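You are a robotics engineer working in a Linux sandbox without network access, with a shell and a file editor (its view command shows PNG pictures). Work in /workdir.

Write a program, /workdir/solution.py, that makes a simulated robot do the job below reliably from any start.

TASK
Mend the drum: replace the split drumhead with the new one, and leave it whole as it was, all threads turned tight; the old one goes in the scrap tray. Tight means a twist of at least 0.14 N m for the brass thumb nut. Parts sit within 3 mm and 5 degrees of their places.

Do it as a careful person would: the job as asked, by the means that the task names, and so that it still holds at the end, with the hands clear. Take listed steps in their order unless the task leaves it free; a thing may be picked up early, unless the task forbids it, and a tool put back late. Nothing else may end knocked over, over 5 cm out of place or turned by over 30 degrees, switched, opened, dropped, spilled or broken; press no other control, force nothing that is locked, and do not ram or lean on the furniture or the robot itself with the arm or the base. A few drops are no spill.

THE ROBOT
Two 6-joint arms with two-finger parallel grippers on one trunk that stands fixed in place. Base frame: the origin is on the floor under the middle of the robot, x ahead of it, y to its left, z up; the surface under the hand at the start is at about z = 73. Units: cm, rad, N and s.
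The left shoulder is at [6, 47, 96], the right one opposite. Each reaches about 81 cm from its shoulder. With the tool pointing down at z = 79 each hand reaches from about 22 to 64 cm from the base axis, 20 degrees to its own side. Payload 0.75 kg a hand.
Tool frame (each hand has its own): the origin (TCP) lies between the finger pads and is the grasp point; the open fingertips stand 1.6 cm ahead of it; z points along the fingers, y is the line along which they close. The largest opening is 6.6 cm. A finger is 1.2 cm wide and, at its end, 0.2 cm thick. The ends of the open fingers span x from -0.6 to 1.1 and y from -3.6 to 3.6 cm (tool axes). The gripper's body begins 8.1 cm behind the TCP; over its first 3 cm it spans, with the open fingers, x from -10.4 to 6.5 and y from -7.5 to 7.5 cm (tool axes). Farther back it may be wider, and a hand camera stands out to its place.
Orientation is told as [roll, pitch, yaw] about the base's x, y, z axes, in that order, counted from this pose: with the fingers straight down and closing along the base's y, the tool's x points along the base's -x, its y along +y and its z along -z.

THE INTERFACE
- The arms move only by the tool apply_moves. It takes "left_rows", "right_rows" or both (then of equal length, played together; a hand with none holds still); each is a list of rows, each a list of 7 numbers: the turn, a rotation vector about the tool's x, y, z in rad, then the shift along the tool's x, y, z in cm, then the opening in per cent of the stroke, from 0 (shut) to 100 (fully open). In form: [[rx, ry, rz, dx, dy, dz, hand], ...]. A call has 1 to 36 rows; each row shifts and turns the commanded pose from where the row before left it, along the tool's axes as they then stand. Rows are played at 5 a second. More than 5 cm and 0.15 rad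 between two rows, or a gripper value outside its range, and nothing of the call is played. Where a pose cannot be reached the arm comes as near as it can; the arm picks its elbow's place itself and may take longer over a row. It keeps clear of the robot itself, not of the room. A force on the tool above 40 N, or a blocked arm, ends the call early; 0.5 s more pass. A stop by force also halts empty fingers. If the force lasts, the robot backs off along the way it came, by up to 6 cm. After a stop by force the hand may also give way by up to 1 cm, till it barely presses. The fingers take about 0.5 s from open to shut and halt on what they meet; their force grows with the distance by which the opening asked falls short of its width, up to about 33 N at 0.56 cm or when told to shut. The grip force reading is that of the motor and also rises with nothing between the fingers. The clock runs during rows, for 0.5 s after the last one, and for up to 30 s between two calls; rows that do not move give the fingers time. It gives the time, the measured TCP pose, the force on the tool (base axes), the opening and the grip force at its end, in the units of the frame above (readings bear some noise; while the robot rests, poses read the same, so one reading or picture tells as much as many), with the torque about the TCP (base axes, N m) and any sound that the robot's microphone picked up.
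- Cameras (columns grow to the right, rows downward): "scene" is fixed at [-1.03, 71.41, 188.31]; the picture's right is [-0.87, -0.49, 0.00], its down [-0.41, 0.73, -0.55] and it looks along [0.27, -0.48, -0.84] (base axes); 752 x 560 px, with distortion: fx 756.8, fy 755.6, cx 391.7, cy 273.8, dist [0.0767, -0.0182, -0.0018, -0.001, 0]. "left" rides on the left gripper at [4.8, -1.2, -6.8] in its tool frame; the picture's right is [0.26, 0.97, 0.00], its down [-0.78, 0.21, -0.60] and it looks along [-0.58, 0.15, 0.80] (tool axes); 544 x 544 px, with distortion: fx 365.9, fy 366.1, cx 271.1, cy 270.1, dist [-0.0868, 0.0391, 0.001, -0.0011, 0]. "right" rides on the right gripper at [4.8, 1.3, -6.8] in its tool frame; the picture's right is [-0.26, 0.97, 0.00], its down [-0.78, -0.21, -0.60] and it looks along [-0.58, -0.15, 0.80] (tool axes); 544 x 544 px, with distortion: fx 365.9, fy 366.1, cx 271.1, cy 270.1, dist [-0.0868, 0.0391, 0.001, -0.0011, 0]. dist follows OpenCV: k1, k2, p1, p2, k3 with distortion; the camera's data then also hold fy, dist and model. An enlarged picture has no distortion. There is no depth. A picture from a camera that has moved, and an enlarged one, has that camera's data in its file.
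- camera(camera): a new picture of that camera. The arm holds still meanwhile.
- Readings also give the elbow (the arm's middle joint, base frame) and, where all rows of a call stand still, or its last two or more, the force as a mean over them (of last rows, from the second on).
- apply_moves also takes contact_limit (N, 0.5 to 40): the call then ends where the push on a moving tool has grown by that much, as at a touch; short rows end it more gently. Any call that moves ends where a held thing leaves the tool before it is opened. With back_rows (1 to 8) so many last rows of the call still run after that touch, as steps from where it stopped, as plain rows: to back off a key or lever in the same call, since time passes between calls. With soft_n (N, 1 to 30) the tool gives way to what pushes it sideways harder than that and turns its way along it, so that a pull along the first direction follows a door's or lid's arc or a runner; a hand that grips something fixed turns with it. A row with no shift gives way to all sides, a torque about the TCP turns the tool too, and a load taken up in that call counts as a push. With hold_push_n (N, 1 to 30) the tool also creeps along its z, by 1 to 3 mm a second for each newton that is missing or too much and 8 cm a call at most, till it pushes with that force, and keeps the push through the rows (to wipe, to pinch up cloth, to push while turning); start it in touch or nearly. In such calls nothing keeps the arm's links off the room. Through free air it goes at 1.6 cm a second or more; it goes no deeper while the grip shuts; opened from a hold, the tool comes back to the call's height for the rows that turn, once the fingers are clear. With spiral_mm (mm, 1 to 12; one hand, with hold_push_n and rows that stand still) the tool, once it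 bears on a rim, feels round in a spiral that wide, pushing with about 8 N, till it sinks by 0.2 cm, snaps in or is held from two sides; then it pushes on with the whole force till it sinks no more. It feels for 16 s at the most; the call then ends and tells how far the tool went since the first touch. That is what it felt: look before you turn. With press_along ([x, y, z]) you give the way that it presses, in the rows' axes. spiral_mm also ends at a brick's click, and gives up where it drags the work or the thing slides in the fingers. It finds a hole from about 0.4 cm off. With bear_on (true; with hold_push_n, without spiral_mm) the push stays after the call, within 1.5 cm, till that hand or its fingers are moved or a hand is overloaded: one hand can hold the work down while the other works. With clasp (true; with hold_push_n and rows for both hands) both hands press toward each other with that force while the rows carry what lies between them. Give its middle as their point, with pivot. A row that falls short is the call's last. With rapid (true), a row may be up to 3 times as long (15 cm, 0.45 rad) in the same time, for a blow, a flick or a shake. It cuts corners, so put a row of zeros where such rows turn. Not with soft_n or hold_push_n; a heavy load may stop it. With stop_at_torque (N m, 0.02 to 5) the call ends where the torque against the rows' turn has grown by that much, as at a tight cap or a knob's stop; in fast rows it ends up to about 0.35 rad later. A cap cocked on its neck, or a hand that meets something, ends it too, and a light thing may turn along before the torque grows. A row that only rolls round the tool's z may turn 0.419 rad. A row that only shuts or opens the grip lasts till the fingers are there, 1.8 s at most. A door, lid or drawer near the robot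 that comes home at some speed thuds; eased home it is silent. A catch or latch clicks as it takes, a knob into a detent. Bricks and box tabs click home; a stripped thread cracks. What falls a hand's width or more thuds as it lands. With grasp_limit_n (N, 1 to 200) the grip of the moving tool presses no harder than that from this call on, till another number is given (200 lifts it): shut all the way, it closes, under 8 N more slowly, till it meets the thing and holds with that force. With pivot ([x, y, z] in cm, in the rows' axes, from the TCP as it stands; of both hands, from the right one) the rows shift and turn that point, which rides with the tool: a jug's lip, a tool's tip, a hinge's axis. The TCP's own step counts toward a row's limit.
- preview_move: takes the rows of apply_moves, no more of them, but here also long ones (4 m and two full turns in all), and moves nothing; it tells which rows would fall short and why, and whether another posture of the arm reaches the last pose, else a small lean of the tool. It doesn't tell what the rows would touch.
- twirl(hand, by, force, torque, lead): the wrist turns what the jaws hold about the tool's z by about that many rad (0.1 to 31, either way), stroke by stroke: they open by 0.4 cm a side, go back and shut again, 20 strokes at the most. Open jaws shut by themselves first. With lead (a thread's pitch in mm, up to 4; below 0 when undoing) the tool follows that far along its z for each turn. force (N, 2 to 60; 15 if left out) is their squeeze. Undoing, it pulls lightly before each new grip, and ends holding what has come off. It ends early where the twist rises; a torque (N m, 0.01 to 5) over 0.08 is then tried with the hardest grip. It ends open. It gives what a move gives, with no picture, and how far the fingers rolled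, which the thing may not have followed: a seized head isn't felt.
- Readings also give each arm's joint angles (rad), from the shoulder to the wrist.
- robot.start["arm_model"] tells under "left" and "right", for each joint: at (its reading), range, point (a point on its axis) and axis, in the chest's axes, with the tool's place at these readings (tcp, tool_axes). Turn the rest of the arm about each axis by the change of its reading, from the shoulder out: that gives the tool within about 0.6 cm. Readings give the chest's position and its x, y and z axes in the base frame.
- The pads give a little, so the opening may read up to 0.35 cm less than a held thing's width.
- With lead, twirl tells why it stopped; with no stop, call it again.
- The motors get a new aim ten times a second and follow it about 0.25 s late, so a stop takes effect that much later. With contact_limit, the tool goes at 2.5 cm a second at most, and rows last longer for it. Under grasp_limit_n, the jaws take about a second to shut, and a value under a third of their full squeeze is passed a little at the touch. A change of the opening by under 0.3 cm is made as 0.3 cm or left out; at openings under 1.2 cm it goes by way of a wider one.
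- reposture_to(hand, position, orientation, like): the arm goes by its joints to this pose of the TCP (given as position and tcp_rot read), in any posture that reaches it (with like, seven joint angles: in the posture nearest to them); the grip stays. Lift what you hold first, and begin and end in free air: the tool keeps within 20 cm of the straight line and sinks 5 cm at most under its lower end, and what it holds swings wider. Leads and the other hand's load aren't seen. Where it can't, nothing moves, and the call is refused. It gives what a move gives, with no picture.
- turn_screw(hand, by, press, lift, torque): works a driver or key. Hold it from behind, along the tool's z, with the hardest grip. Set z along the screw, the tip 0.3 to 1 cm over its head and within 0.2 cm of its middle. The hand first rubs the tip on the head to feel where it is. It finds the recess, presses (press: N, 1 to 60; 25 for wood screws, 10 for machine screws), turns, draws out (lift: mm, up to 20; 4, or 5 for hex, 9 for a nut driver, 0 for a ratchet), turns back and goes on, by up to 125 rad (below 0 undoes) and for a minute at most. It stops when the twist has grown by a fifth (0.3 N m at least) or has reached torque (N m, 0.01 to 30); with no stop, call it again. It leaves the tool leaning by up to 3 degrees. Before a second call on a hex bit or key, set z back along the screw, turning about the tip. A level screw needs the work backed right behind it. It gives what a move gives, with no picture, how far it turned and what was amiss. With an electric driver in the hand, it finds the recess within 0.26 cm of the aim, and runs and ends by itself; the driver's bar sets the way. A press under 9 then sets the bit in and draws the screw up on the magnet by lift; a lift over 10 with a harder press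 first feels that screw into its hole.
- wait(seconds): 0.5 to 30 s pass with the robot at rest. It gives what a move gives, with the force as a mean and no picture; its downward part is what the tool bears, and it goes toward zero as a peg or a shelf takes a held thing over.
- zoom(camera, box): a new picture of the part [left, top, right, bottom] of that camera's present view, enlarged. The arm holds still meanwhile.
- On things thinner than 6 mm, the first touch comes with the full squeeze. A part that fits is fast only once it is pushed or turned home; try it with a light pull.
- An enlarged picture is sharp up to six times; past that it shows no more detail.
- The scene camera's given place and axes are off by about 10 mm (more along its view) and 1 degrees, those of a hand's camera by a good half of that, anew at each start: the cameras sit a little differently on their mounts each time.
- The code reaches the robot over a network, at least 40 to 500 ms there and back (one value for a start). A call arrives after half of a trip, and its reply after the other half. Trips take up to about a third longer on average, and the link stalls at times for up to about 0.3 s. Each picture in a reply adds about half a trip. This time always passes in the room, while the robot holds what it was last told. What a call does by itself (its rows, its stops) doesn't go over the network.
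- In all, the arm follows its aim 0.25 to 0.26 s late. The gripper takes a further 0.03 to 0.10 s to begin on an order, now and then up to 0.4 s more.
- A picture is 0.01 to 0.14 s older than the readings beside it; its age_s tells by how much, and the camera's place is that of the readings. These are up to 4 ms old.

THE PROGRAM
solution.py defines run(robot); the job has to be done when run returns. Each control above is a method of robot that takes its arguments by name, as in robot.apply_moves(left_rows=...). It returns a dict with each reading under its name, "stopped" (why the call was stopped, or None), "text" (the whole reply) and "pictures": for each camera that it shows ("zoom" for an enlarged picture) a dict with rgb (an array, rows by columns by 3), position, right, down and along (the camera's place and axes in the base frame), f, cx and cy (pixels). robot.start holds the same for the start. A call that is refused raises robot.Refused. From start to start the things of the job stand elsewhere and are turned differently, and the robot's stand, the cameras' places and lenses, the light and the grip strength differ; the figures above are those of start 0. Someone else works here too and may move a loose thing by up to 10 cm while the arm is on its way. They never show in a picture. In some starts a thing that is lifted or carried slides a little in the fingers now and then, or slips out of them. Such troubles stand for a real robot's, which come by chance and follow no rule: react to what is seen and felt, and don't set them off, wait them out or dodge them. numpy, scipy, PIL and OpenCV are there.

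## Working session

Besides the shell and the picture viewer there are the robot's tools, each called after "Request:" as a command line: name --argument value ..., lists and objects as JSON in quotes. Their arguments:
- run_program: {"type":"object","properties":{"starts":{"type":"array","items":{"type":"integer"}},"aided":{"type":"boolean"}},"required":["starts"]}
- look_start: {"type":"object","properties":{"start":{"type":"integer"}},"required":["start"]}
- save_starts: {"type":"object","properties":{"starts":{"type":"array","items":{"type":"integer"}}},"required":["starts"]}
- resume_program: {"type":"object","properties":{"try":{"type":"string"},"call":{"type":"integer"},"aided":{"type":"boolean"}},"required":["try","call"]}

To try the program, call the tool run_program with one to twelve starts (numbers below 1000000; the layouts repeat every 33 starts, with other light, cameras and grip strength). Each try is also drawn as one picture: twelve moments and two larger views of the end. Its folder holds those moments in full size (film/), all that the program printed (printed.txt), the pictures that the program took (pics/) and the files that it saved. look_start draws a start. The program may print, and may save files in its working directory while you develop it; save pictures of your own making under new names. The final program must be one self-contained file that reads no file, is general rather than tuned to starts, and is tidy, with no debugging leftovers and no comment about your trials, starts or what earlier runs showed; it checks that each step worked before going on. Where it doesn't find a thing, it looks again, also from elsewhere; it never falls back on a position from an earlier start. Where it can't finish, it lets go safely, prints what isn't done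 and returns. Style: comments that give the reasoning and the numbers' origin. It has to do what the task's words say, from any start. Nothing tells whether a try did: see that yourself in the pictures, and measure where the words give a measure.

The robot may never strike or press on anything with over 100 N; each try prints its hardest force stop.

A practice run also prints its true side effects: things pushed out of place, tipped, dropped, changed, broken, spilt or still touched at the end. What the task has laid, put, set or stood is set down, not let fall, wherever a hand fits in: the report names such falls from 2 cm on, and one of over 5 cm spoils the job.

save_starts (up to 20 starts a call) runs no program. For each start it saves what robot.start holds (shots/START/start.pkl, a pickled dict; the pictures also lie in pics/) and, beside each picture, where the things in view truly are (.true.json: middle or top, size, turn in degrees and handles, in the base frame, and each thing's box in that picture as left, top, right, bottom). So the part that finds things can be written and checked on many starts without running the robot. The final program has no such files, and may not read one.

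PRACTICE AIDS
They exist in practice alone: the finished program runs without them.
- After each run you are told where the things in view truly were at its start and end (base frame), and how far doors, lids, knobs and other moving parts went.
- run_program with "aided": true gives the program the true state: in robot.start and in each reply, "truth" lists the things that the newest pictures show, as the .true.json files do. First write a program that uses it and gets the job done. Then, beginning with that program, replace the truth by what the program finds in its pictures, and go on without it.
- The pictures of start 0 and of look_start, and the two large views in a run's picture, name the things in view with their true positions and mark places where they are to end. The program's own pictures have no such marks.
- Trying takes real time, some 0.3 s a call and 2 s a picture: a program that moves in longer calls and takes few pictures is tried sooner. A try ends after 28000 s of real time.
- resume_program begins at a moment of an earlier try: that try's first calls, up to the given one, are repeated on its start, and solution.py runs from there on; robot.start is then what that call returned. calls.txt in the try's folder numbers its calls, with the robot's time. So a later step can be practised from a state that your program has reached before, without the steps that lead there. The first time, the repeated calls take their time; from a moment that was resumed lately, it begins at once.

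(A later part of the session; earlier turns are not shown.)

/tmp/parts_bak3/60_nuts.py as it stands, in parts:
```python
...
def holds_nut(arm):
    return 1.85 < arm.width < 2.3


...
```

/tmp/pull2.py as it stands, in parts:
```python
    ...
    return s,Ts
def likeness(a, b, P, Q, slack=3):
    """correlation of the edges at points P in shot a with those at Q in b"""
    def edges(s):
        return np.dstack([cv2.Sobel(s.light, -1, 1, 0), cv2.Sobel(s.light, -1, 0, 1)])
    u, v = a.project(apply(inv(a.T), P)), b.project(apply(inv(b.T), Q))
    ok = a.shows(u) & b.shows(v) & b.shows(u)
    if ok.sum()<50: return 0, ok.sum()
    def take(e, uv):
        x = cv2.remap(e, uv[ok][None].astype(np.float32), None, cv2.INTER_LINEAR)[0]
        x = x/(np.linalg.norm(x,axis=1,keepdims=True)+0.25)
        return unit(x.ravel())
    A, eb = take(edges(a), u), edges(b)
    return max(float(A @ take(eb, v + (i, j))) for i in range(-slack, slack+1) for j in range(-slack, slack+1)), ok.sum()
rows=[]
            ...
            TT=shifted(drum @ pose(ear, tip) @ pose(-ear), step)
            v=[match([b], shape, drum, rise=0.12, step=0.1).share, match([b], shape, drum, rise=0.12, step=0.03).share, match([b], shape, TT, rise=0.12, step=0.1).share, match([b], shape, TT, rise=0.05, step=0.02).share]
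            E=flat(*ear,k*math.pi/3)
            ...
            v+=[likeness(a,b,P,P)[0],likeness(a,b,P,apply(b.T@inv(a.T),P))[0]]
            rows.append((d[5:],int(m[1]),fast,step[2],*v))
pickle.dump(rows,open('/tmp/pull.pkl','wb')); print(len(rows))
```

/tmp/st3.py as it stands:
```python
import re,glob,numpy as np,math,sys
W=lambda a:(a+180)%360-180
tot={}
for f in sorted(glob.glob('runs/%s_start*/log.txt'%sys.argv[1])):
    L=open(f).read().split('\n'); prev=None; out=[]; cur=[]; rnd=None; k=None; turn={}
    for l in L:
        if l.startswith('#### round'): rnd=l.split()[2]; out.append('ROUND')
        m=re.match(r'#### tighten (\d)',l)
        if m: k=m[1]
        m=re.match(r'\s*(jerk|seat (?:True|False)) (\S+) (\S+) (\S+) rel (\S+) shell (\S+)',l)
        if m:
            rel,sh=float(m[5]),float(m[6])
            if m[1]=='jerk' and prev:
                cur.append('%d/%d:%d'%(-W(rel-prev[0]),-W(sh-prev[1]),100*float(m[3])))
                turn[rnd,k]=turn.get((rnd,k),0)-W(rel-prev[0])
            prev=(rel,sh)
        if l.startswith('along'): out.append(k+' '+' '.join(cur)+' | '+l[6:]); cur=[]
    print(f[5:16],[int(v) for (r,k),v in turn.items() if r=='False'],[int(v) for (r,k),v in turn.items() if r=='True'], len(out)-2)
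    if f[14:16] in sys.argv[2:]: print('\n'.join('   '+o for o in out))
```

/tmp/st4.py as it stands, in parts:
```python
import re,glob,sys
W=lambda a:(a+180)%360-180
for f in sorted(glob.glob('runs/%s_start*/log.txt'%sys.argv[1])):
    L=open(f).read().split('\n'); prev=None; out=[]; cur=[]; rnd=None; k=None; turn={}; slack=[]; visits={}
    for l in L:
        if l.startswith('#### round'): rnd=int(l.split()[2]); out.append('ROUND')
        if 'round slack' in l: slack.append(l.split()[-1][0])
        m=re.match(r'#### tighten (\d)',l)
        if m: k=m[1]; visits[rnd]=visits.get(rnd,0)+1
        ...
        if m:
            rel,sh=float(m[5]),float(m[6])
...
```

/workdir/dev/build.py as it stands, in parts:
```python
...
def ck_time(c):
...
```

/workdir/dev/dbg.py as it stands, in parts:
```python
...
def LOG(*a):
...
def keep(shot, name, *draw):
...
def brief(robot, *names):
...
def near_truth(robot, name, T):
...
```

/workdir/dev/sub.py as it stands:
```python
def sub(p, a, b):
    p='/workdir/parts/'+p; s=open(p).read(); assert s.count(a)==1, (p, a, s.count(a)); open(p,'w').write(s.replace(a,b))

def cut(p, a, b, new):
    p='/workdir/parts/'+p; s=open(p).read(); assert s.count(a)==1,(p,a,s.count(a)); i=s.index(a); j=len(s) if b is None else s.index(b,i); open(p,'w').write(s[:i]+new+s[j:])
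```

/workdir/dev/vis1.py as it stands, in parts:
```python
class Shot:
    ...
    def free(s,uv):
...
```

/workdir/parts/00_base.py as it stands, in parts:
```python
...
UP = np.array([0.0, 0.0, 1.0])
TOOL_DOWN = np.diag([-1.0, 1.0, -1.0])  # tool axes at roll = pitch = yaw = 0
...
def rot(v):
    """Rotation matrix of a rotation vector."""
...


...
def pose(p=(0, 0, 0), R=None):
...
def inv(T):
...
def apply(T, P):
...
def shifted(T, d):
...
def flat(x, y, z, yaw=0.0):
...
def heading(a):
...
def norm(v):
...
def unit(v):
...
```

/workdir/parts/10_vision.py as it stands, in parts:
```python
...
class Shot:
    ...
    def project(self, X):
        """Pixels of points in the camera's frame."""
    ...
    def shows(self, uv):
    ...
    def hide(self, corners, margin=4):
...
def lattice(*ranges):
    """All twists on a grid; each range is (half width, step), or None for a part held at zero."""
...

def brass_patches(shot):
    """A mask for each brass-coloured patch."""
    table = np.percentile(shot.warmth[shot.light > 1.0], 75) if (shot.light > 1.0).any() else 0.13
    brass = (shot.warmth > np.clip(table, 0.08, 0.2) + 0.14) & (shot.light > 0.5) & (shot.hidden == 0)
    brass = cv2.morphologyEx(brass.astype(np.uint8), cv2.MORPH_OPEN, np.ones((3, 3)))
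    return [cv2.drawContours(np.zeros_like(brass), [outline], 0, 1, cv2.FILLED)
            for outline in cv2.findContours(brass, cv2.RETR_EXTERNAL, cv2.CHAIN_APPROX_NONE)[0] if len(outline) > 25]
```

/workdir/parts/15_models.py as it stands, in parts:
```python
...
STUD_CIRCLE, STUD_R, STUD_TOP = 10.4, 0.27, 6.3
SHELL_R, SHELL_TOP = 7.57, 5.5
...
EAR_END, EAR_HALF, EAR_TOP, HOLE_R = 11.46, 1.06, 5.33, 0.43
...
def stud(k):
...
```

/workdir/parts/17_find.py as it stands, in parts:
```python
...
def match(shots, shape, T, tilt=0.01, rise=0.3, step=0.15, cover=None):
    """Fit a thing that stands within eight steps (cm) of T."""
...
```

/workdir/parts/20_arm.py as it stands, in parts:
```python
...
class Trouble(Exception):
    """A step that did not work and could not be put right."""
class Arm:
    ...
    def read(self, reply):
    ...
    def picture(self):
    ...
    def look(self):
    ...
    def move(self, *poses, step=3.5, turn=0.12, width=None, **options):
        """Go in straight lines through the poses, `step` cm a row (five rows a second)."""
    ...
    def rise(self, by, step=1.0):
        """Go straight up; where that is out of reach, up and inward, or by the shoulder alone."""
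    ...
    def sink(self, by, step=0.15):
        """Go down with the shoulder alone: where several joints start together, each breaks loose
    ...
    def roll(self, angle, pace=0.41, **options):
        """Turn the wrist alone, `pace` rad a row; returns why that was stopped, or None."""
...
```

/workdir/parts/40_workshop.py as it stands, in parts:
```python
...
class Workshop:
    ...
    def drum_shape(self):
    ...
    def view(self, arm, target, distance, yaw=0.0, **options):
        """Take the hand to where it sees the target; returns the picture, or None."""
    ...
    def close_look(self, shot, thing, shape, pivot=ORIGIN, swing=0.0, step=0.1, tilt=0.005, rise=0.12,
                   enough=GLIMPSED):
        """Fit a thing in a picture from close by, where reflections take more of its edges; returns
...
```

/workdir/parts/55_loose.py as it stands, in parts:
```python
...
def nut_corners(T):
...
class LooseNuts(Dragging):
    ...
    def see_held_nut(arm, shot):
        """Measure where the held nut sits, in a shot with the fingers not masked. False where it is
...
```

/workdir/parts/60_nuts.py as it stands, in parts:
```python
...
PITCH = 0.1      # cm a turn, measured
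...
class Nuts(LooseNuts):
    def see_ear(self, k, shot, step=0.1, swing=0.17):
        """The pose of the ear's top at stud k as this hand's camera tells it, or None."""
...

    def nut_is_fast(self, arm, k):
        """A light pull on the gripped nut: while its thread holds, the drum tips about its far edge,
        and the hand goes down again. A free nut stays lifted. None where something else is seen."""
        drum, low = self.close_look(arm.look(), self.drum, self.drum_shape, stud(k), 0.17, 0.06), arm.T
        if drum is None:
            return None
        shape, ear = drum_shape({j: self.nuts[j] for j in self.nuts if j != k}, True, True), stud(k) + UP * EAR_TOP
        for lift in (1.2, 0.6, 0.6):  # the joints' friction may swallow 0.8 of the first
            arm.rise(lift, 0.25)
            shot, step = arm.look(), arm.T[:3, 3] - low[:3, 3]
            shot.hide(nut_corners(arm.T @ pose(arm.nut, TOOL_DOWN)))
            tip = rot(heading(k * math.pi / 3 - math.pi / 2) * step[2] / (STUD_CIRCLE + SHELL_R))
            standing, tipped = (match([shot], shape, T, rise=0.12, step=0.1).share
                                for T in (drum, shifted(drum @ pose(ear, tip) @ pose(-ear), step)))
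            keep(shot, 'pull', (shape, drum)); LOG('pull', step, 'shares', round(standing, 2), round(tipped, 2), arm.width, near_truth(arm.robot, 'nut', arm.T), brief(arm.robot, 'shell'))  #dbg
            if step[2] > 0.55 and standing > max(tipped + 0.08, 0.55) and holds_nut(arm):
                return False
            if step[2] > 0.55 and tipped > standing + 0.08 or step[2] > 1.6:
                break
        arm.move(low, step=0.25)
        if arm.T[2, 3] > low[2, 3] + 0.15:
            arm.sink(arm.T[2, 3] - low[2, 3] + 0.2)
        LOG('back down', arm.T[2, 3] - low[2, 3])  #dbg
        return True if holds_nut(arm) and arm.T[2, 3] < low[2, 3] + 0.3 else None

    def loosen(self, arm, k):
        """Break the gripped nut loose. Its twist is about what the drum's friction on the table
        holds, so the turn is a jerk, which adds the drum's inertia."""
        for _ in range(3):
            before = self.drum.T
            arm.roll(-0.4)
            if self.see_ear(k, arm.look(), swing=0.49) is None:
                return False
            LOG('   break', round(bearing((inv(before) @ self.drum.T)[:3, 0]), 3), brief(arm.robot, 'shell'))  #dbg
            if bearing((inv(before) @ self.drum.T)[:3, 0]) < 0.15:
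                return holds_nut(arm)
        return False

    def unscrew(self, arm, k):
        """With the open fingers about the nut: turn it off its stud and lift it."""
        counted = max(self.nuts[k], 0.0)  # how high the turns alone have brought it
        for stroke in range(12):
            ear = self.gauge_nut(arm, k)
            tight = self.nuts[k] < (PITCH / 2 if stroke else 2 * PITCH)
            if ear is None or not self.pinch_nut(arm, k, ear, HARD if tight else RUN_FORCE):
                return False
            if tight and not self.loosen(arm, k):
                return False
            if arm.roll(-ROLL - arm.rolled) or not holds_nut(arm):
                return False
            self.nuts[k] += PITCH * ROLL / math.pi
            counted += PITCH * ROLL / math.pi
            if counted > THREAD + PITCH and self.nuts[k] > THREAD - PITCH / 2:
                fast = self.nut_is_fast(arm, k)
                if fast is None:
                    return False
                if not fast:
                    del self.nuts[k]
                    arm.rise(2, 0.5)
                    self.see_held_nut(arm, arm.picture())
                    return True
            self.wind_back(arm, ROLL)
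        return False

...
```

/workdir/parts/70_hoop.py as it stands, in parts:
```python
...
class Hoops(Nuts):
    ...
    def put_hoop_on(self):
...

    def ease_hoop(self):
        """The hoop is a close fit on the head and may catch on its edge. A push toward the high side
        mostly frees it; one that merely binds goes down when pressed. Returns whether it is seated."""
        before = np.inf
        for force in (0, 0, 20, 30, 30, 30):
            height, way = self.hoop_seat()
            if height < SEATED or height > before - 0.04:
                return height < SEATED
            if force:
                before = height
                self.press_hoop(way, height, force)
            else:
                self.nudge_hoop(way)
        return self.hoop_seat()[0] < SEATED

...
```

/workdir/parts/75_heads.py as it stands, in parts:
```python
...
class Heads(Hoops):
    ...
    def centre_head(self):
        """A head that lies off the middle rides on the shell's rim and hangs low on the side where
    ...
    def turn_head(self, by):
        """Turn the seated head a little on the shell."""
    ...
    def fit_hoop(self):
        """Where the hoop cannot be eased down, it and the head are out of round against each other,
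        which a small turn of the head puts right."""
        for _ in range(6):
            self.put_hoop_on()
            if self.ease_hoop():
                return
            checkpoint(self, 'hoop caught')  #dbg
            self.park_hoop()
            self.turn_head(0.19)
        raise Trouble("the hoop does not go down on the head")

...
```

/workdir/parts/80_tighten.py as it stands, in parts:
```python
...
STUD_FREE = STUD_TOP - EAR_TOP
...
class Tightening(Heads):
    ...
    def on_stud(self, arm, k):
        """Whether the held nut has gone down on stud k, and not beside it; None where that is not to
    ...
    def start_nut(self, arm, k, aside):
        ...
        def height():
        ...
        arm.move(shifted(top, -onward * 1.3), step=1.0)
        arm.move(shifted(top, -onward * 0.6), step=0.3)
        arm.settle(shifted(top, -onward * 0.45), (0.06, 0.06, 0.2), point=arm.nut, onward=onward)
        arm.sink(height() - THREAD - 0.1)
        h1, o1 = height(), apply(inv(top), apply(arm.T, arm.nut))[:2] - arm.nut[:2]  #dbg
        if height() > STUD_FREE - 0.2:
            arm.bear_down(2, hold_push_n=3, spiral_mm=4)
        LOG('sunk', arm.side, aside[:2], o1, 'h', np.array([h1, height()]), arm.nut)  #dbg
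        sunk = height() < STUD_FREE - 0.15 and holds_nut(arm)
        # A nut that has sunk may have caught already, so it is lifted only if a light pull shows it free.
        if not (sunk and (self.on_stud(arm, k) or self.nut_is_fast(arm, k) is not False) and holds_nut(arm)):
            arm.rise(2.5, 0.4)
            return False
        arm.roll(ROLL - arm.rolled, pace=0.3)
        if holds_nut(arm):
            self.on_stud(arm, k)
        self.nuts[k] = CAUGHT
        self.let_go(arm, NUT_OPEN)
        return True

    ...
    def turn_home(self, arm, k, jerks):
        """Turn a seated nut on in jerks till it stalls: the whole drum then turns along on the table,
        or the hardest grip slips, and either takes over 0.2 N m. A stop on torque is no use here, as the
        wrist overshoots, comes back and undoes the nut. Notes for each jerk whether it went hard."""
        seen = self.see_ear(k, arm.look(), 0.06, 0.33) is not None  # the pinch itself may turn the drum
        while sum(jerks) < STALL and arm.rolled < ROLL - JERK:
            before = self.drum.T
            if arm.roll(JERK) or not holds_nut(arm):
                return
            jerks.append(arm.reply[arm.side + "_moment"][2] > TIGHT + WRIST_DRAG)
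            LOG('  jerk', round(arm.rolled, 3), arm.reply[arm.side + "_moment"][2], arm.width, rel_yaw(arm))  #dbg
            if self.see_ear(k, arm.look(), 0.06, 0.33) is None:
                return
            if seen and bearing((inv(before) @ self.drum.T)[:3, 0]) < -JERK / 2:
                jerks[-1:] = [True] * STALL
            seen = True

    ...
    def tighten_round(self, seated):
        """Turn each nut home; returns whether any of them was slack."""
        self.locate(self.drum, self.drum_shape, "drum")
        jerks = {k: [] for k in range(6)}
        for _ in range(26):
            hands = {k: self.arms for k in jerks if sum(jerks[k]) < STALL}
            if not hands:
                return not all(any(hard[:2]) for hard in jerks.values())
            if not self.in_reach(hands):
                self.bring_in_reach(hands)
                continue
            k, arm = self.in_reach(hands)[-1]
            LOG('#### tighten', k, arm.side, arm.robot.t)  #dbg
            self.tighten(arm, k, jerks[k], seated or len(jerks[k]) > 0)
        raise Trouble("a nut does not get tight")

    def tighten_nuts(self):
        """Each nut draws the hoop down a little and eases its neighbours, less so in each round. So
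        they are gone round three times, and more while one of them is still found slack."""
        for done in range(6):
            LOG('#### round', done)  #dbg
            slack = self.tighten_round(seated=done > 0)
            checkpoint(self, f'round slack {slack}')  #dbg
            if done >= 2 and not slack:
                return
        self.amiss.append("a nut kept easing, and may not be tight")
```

```bash
cd /workdir; python3 - <<'E'
exec(open('/workdir/dev/sub.py').read())
sub('10_vision.py','''def brass_patches(shot):''','''def likeness(a, P, b, Q):
    """How alike the edges at the points P in shot a and at Q in shot b are, give or take three
    pixels: 1 at the most, and 0 where too few are in view."""
    def edges(shot, uv):
        slopes = np.dstack([cv2.Sobel(shot.light, -1, 1, 0), cv2.Sobel(shot.light, -1, 0, 1)])
        x = cv2.remap(slopes, uv.astype(np.float32), None, cv2.INTER_LINEAR)
        return unit((x / (np.linalg.norm(x, axis=-1, keepdims=True) + 0.25)).reshape(len(uv), -1))

    u, v = a.project(apply(inv(a.T), P)), b.project(apply(inv(b.T), Q))
    seen = a.shows(u) & b.shows(u) & b.shows(v)
    if seen.sum() < 200:
        return 0.0
    return float((edges(b, v[seen] + lattice((3, 1), (3, 1))[:, None, :2]) @ edges(a, u[None, seen])[0]).max())


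def brass_patches(shot):''')
cut('60_nuts.py','    def nut_is_fast(self','    def loosen(self','''    def nut_is_fast(self, arm, k):
        """A light pull on the gripped nut: while its thread holds, the drum tips about its far edge,
        and the hand goes down again. A free nut stays lifted. None where it is not clear which."""
        before, low = arm.look(), arm.T
        drum = self.close_look(before, self.drum, self.drum_shape, stud(k), 0.17, 0.06)
        if drum is None:
            return None
        shape, ear = drum_shape({j: self.nuts[j] for j in self.nuts if j != k}, True, True), stud(k) + UP * EAR_TOP
        patch = apply(drum @ flat(*ear, k * math.pi / 3), lattice((2.0, 0.05), (1.5, 0.05))[:, :3])
        for lift in (1.2, 0.6, 0.6):  # the joints' friction may swallow 0.8 of the first
            arm.rise(lift, 0.25)
            shot, step = arm.look(), arm.T[:3, 3] - low[:3, 3]
            shot.hide(nut_corners(arm.T @ pose(arm.nut, TOOL_DOWN)))
            tip = rot(heading(k * math.pi / 3 - math.pi / 2) * step[2] / (STUD_CIRCLE + SHELL_R))
            # The outline alone can slip onto the hoop's next edge, so the ear's own looks count too.
            standing, tipped = (match([shot], shape, T, rise=0.12, step=0.1).share + likeness(before, patch, shot, Q)
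                                for T, Q in ((drum, patch), (shifted(drum @ pose(ear, tip) @ pose(-ear), step),
                                                             apply(arm.T @ inv(low), patch))))
            keep(shot, 'pull', (shape, drum)); LOG('pull', step, 'shares', round(standing, 2), round(tipped, 2), arm.width, near_truth(arm.robot, 'nut', arm.T), brief(arm.robot, 'shell'))  #dbg
            if step[2] > 0.55 and standing > tipped + 0.2 and holds_nut(arm):
                return False
            if step[2] > 0.55 and tipped > standing + 0.2 or step[2] > 1.6:
                break
        arm.move(low, step=0.25)
        if arm.T[2, 3] > low[2, 3] + 0.15:
            arm.sink(arm.T[2, 3] - low[2, 3] + 0.2)
        LOG('back down', arm.T[2, 3] - low[2, 3])  #dbg
        return True if tipped > standing + 0.1 else None

''')
sub('60_nuts.py','''                fast = self.nut_is_fast(arm, k)
                if fast is None:
                    return False
                if not fast:
                    del self.nuts[k]
                    arm.rise(2, 0.5)
                    self.see_held_nut(arm, arm.picture())
                    return True
''','''                if self.nut_is_fast(arm, k) is False:
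                    del self.nuts[k]
                    arm.rise(2, 0.5)
                    self.see_held_nut(arm, arm.picture())
                    return True
                if not holds_nut(arm):
                    return False
                arm.roll(math.pi)  # a free nut that is let down catches, and comes off only after a turn inward
                self.nuts[k] -= PITCH / 2
''')
sub('80_tighten.py','''        sunk = height() < STUD_FREE - 0.15 and holds_nut(arm)
        # A nut that has sunk may have caught already, so it is lifted only if a light pull shows it free.
        if not (sunk and (self.on_stud(arm, k) or self.nut_is_fast(arm, k) is not False) and holds_nut(arm)):
            arm.rise(2.5, 0.4)
''','''        on = height() < STUD_FREE - 0.15 and holds_nut(arm)
        if on:
            seen = self.on_stud(arm, k)
            on = seen or self.nut_is_fast(arm, k)  # it may have caught already, and must not be torn up
            if on is None:
                on = seen is None
        if not (on and holds_nut(arm)):
            arm.rise(2.5, 0.4)
''')
E
python3 dev/build.py dev/none.py; python3 - <<'E'
import re
s=open('/tmp/pull2.py').read()
s=s[:s.index('def likeness')]+s[s.index('rows=[]'):]
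a=s.index("            v=[match"); b=s.index("            rows.append")
s=s[:a]+'''            patch = apply(drum @ flat(*ear, k * math.pi / 3), lattice((2.0, 0.05), (1.5, 0.05))[:, :3])
            v=[match([b], shape, T, rise=0.12, step=0.1).share + likeness(a, patch, b, Q) for T,Q in ((drum,patch),(TT,apply(b.T@inv(a.T),patch)))]
'''+s[b:]
exec(s)
x=np.array([r[4]-r[5] for r in rows if not r[2]]); big=np.array([r[3]>1.2 for r in rows if not r[2]])
print(np.sort(x)[:10].round(2),np.sort(x[big])[:5].round(2),[round(r[4]-r[5],2) for r in rows if r[2]])
E
for f in runs/06[345]_start*/log.txt; do n=$(grep -c "^seat [0-9-]" $f); [ $n -gt 1 ] && echo ${f:5:11} $(grep -o "^seat [0-9.-]*\|^PRESS [0-9]*\|hoop caught" $f | sed 's/seat //' | tr '\n' ' '); done
```

```text
260
[0.01 0.08 0.11 0.18 0.19 0.22 0.23 0.23 0.24 0.27] [0.18 0.23 0.33 0.36 0.36] [-0.69, -0.15, -0.34, 0.03]
063_start59 0.28 0.04
063_start60 0.39 0.0
063_start61 0.34 -0.01
063_start64 0.3 -0.06
063_start65 0.38 0.34 0.33 PRESS 20 0.35 hoop caught -0.03
063_start67 0.41 0.03
063_start68 0.33 -0.06
064_start63 0.3 -0.04
064_start69 0.35 0.23 0.25 PRESS 20 -0.05
064_start70 0.31 -0.07
064_start71 0.36 0.02
064_start72 0.22 -0.02
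064_start73 0.24 -0.04
064_start74 0.35 0.27 0.28 PRESS 20 0.14 PRESS 30 -0.1
064_start75 0.29 -0.08
064_start76 0.38 -0.09
064_start78 0.38 -0.05
064_start79 0.22 -0.05
065_start80 0.22 -0.09
065_start82 0.36 -0.06
065_start83 0.31 -0.07
065_start84 0.25 -0.02
065_start85 0.39 -0.01
065_start86 0.46 0.32 0.29 PRESS 20 0.28 PRESS 30 0.27 hoop caught
065_start89 0.34 0.33 0.33 PRESS 20 0.18 PRESS 30 -0.06
065_start90 0.48 0.28 0.36 PRESS 20 0.32 PRESS 30 0.31 hoop caught -0.04
065_start91 0.32 -0.02
```

```bash
cd /workdir; python3 - <<'E'
import re,glob
rows=[]
for f in sorted(glob.glob('runs/0[56]*_start*/log.txt')):
    cur=None
    for l in open(f):
        if l.startswith('lowered'): cur=None
        m=re.match(r'seat (\S+) (\S+) drum hoop \[.*?, (\S+)\] y(\S+) t\S+ ;\s+drumhead \[.*?\] y(\S+)',l)
        if m:
            if cur is None: cur=[f[5:16],float(m[4])-float(m[5]),[]]; rows.append(cur)
            cur[2].append(m[1])
        if l.startswith('PRESS') and cur: cur[2].append('P'+l.split()[1])
print(len(rows))
import numpy as np
bad=np.array([len(r[2])>2 for r in rows]); rel=np.array([r[1] for r in rows])
for n in (12,16,18,20,24,30,32,36,48):
    z=np.exp(1j*np.radians(rel)*n); print(n, round(abs(z[bad].mean()),2), round(np.degrees(np.angle(z[bad].mean()))/n,1), round(abs(z[~bad].mean()),2))
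for r in sorted(rows,key=lambda r:r[1]%22.5):
    if len(r[2])>2: print(r[0], r[1]%360, r[1]%22.5, r[1]%15, ' '.join(r[2]))
print(sorted((rel[~bad]%22.5).tolist()))
E
```

```text
72
12 0.32 5.7 0.12
16 0.4 0.3 0.04
18 0.84 9.6 0.31
20 0.36 -0.6 0.13
24 0.32 -4.5 0.07
30 0.15 -4.2 0.09
32 0.44 -1.1 0.08
36 0.82 -0.6 0.11
48 0.19 1.1 0.11
055_start17 271.0 1.0 1.0 0.31 0.32 0.32
065_start86 271.0 1.0 1.0 0.46 0.32 0.29 P20 0.28 P30 0.27
064_start69 249.0 1.5 9.0 0.35 0.23 0.25 P20 -0.05
057_start41 70.0 2.5 10.0 0.41 0.36 0.27
064_start74 70.0 2.5 10.0 0.35 0.27 0.28 P20 0.14 P30 -0.1
058_start49 98.0 8.0 8.0 0.72 1.02 1.04
063_start65 188.0 8.0 8.0 0.38 0.34 0.33 P20 0.35
065_start89 190.0 10.0 10.0 0.34 0.33 0.33 P20 0.18 P30 -0.06
065_start90 10.0 10.0 10.0 0.48 0.28 0.36 P20 0.32 P30 0.31
058_start51 309.0 16.5 9.0 0.41 0.34 0.36
058_start55 290.0 20.0 5.0 0.45 0.42 0.38
060_start55 290.0 20.0 5.0 0.38 P10 0.45 P20 0.39 P30 0.37
058_start50 268.0 20.5 13.0 0.39 0.31 0.29
061_start50 268.0 20.5 13.0 0.32 P10 0.28 P20 0.33 P30 0.35
058_start49 89.0 21.5 14.0 0.37 0.3 0.29
059_start49 89.0 21.5 14.0 0.3 P10 0.22 P20 0.16 P30 -0.03
[1.0, 1.0, 1.0, 2.5, 2.5, 2.5, 2.5, 3.0, 3.0, 4.5, 5.0, 5.0, 5.5, 6.0, 6.0, 6.0, 6.5, 7.0, 7.0, 7.0, 7.5, 7.5, 8.5, 9.0, 9.5, 9.5, 10.0, 10.5, 11.5, 12.0, 12.5, 13.0, 13.0, 13.5, 14.5, 14.5, 14.5, 15.0, 15.5, 15.5, 16.0, 16.0, 16.5, 17.0, 18.0, 18.0, 18.5, 19.5, 19.5, 20.0, 20.5, 21.0, 21.5, 21.5, 22.0, 22.0]
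```

```bash
cd /workdir; python3 - <<'E'
L=open('runs/065_start81/log.txt').read().split('\n')
i=[n for n,l in enumerate(L) if l.startswith('#### tighten 3')][-1]
for l in L[i:i+26]:
    if not l.startswith('go'): print(l[:150])
E
python3 /tmp/st4.py 065 80 81 82 83 84 85 88 89 90 91 | grep -- " -[3-9]/\| -1[0-9]/"; python3 /tmp/st3.py 064 63 69 70 71 72 73 74 75 76 77 79 | grep -- " -[3-9]/\| -1[0-9]/"
```

```text
#### tighten 3 right 2957.2
[382] close 0.8 405 [-0.097 -0.188  0.028 -0.003  0.01  -0.   ]
   settled 0 [-0.307 -0.196  0.213 -0.092 -0.132  0.158]
[383] close 0.8 455 [ 0.038  0.02  -0.02   0.001  0.01   0.002]
   nut 3 0.92 108 lift -0.056 in tool [0.243 0.041 3.15 ] [38.8, -15.6, 79.5] y132.0 t0  [36.8, -25.8, 76.2] y109.0 t0
   settled 0 [ 0.141  0.136  0.255 -0.13  -0.196  0.   ]
seat True 0 0 2.05 rel 23.0 shell 109.0
[384] close 0.77 371 [-0.031 -0.006 -0.022  0.001  0.011  0.002]
  jerk -2.668 0.31 2.05 rel 22.0 shell 106.0
[385] close 0.79 350 [ 0.013 -0.449 -0.028  0.002  0.01  -0.059]
  jerk -2.407 0.25 2.09 rel 23.0 shell 103.0
[386] close 0.86 204 [ 0.077 -0.287 -0.023  0.003  0.009 -0.043]
  jerk -2.158 0.26 2.05 rel 23.0 shell 103.0
[387] close 0.78 138 [ 0.104 -0.344  0.052 -0.    -0.003 -0.026]
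  jerk -1.907 0.31 2.06 rel 22.0 shell 96.0
[388] close 0.76 131 [ 0.159 -0.415  0.037  0.002  0.001 -0.065]
  jerk -1.638 0.11 2.04 rel 23.0 shell 95.0
[389] close 0.76 139 [0.127 0.81  0.04  0.001 0.001 0.076]
  jerk -1.38 0.07 1.87 rel 32.0 shell 94.0
[390] close 0.75 145 [-0.153 -2.982  0.035  0.001  0.001 -0.301]
[391] locate drum 0.81 472 [-0.224  1.75  -0.078  0.003  0.013  0.146]
along 11
#### tighten 4 right 2998.9
   4 0/4:28 0/0:20 0/1:45 1/1:18 -3/0:2 | 3
   3 1/3:31 -1/3:25 0/0:26 1/7:31 -1/1:11 -9/1:7 | 11
   3 14/0:9 1/1:17 0/1:25 -1/2:24 0/-1:28 1/0:14 -7/-1:14 | 4 -0.03
```

```bash
cd /workdir; python3 - <<'E'
import re,glob,numpy as np
W=lambda a:(a+180)%360-180
R=[]
for f in sorted(glob.glob('runs/06[45]_start*/log.txt')):
    prev=None
    for l in open(f):
        m=re.match(r'(?:\[\d+\] )*\s*(jerk|seat (?:True|False)) (\S+) (\S+) (\S+) rel (\S+) shell (\S+)',l)
        if m:
            rel=float(m[5])
            if m[1]=='jerk' and prev is not None: R.append((float(m[4]),-W(rel-prev),float(m[3])))
            prev=rel
R=np.array(R)
for lo,hi in ((0,1.9),(1.9,1.95),(1.95,2.0),(2.0,2.03),(2.03,2.07),(2.07,2.3)):
    s=(R[:,0]>=lo)&(R[:,0]<hi); print(lo,hi,s.sum(),np.sort(R[s,1])[:8])
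E
```

```text
0 1.9 15 [-9. -3. -1. -0. -0. -0. -0. -0.]
1.9 1.95 33 [-7. -2. -1. -1. -1. -1. -0. -0.]
1.95 2.0 60 [-1. -1. -1. -1. -1. -1. -1. -1.]
2.0 2.03 56 [-1. -1. -1. -1. -0. -0. -0. -0.]
2.03 2.07 1121 [-1. -1. -1. -1. -1. -1. -1. -1.]
2.07 2.3 565 [-1. -1. -1. -1. -1. -1. -1. -1.]
```

```bash
cd /workdir; python3 - <<'E'
exec(open('/workdir/dev/sub.py').read())
sub('80_tighten.py','''            if self.see_ear(k, arm.look(), 0.06, 0.33) is None:
                return
            if seen and''','''            if arm.width < 1.95:  # rolling out over the pads' edge, the nut may have been turned back a little
                del jerks[-2:]
                return
            if self.see_ear(k, arm.look(), 0.06, 0.33) is None:
                return
            if seen and''')
sub('80_tighten.py','''        """Turn each nut home; returns whether any of them was slack."""''','''        """Turn each nut home; returns whether any of them was slack, or did not get there."""''')
sub('80_tighten.py','''        raise Trouble("a nut does not get tight")
''','''        return True
''')
sub('80_tighten.py','"a nut kept easing, and may not be tight"','"one of the nuts may not be tight"')
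sub('70_hoop.py','''    def ease_hoop(self):
        """The hoop is a close fit on the head and may catch on its edge. A push toward the high side
        mostly frees it; one that merely binds goes down when pressed. Returns whether it is seated."""
        before = np.inf
        for force in (0, 0, 20, 30, 30, 30):
''','''    def ease_hoop(self, presses):
        """The hoop is a close fit on the head and may catch on its edge. A push toward the high side
        mostly frees it; else it is pressed with these forces. Returns whether it is seated."""
        before = np.inf
        for force in (0, 0, *presses):
''')
sub('75_heads.py','''        which a small turn of the head puts right."""
        for _ in range(6):
            self.put_hoop_on()
            if self.ease_hoop():
''','''        which a small turn of the head puts right. Pressing comes last, as it can wedge the two together."""
        for attempt in range(6):
            self.put_hoop_on()
            if self.ease_hoop((20, 30, 30, 30) if attempt > 1 else ()):
''')
E
grep -n "def fit_hoop" -A16 parts/75_heads.py; python3 dev/build.py; python3 dev/lint.py
```

```text
331:    def fit_hoop(self):
332-        """Where the hoop cannot be eased down, it and the head are out of round against each other,
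333-        which a small turn of the head puts right. Pressing comes last, as it can wedge the two together."""
334-        for attempt in range(6):
335-            self.put_hoop_on()
336-            if self.ease_hoop((20, 30, 30, 30) if attempt > 1 else ()):
337-                return
338-            checkpoint(self, 'hoop caught')  #dbg
339-            self.park_hoop()
340-            self.turn_head(0.19)
341-        raise Trouble("the hoop does not go down on the head")
342-
343-    def push_head(self, T, low, by):
344-        """Push the head at T in from the side `low` with the shut fingers, clear of the studs."""
345-        from_stud = wrap(bearing(low) - bearing(self.drum.T[:3, 0]), math.pi / 3)
346-        out = heading(bearing(low) - from_stud + math.copysign(max(abs(from_stud), 0.26), from_stud))
347-        tip = apply(T, UP * RING_FOOT + RING_R * unit(out @ T[:3, :3] * [1, 1, 0])) + 0.4 * out - 0.1 * UP
undefined set()
unused {'run'}
unknown attrs set()
long lines []
```

```bash
cd /workdir; python3 - <<'E'
exec(open('/workdir/dev/sub.py').read())
sub('75_heads.py','''            self.turn_head(0.19)
''','''            self.turn_head(0.19)  # the two fit alike every 20 degrees
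            self.centre_head()
''')
E
python3 dev/build.py; python3 dev/lint.py; cp solution.py /tmp/prod_v2.py; python3 dev/build.py dev/none.py; rm -f runs/0[0-5]*/k*.pkl; df -h /workdir | tail -1
```

```text
undefined set()
unused {'run'}
unknown attrs set()
long lines []
/dev/vda        252G   31G   51G  38% /
```

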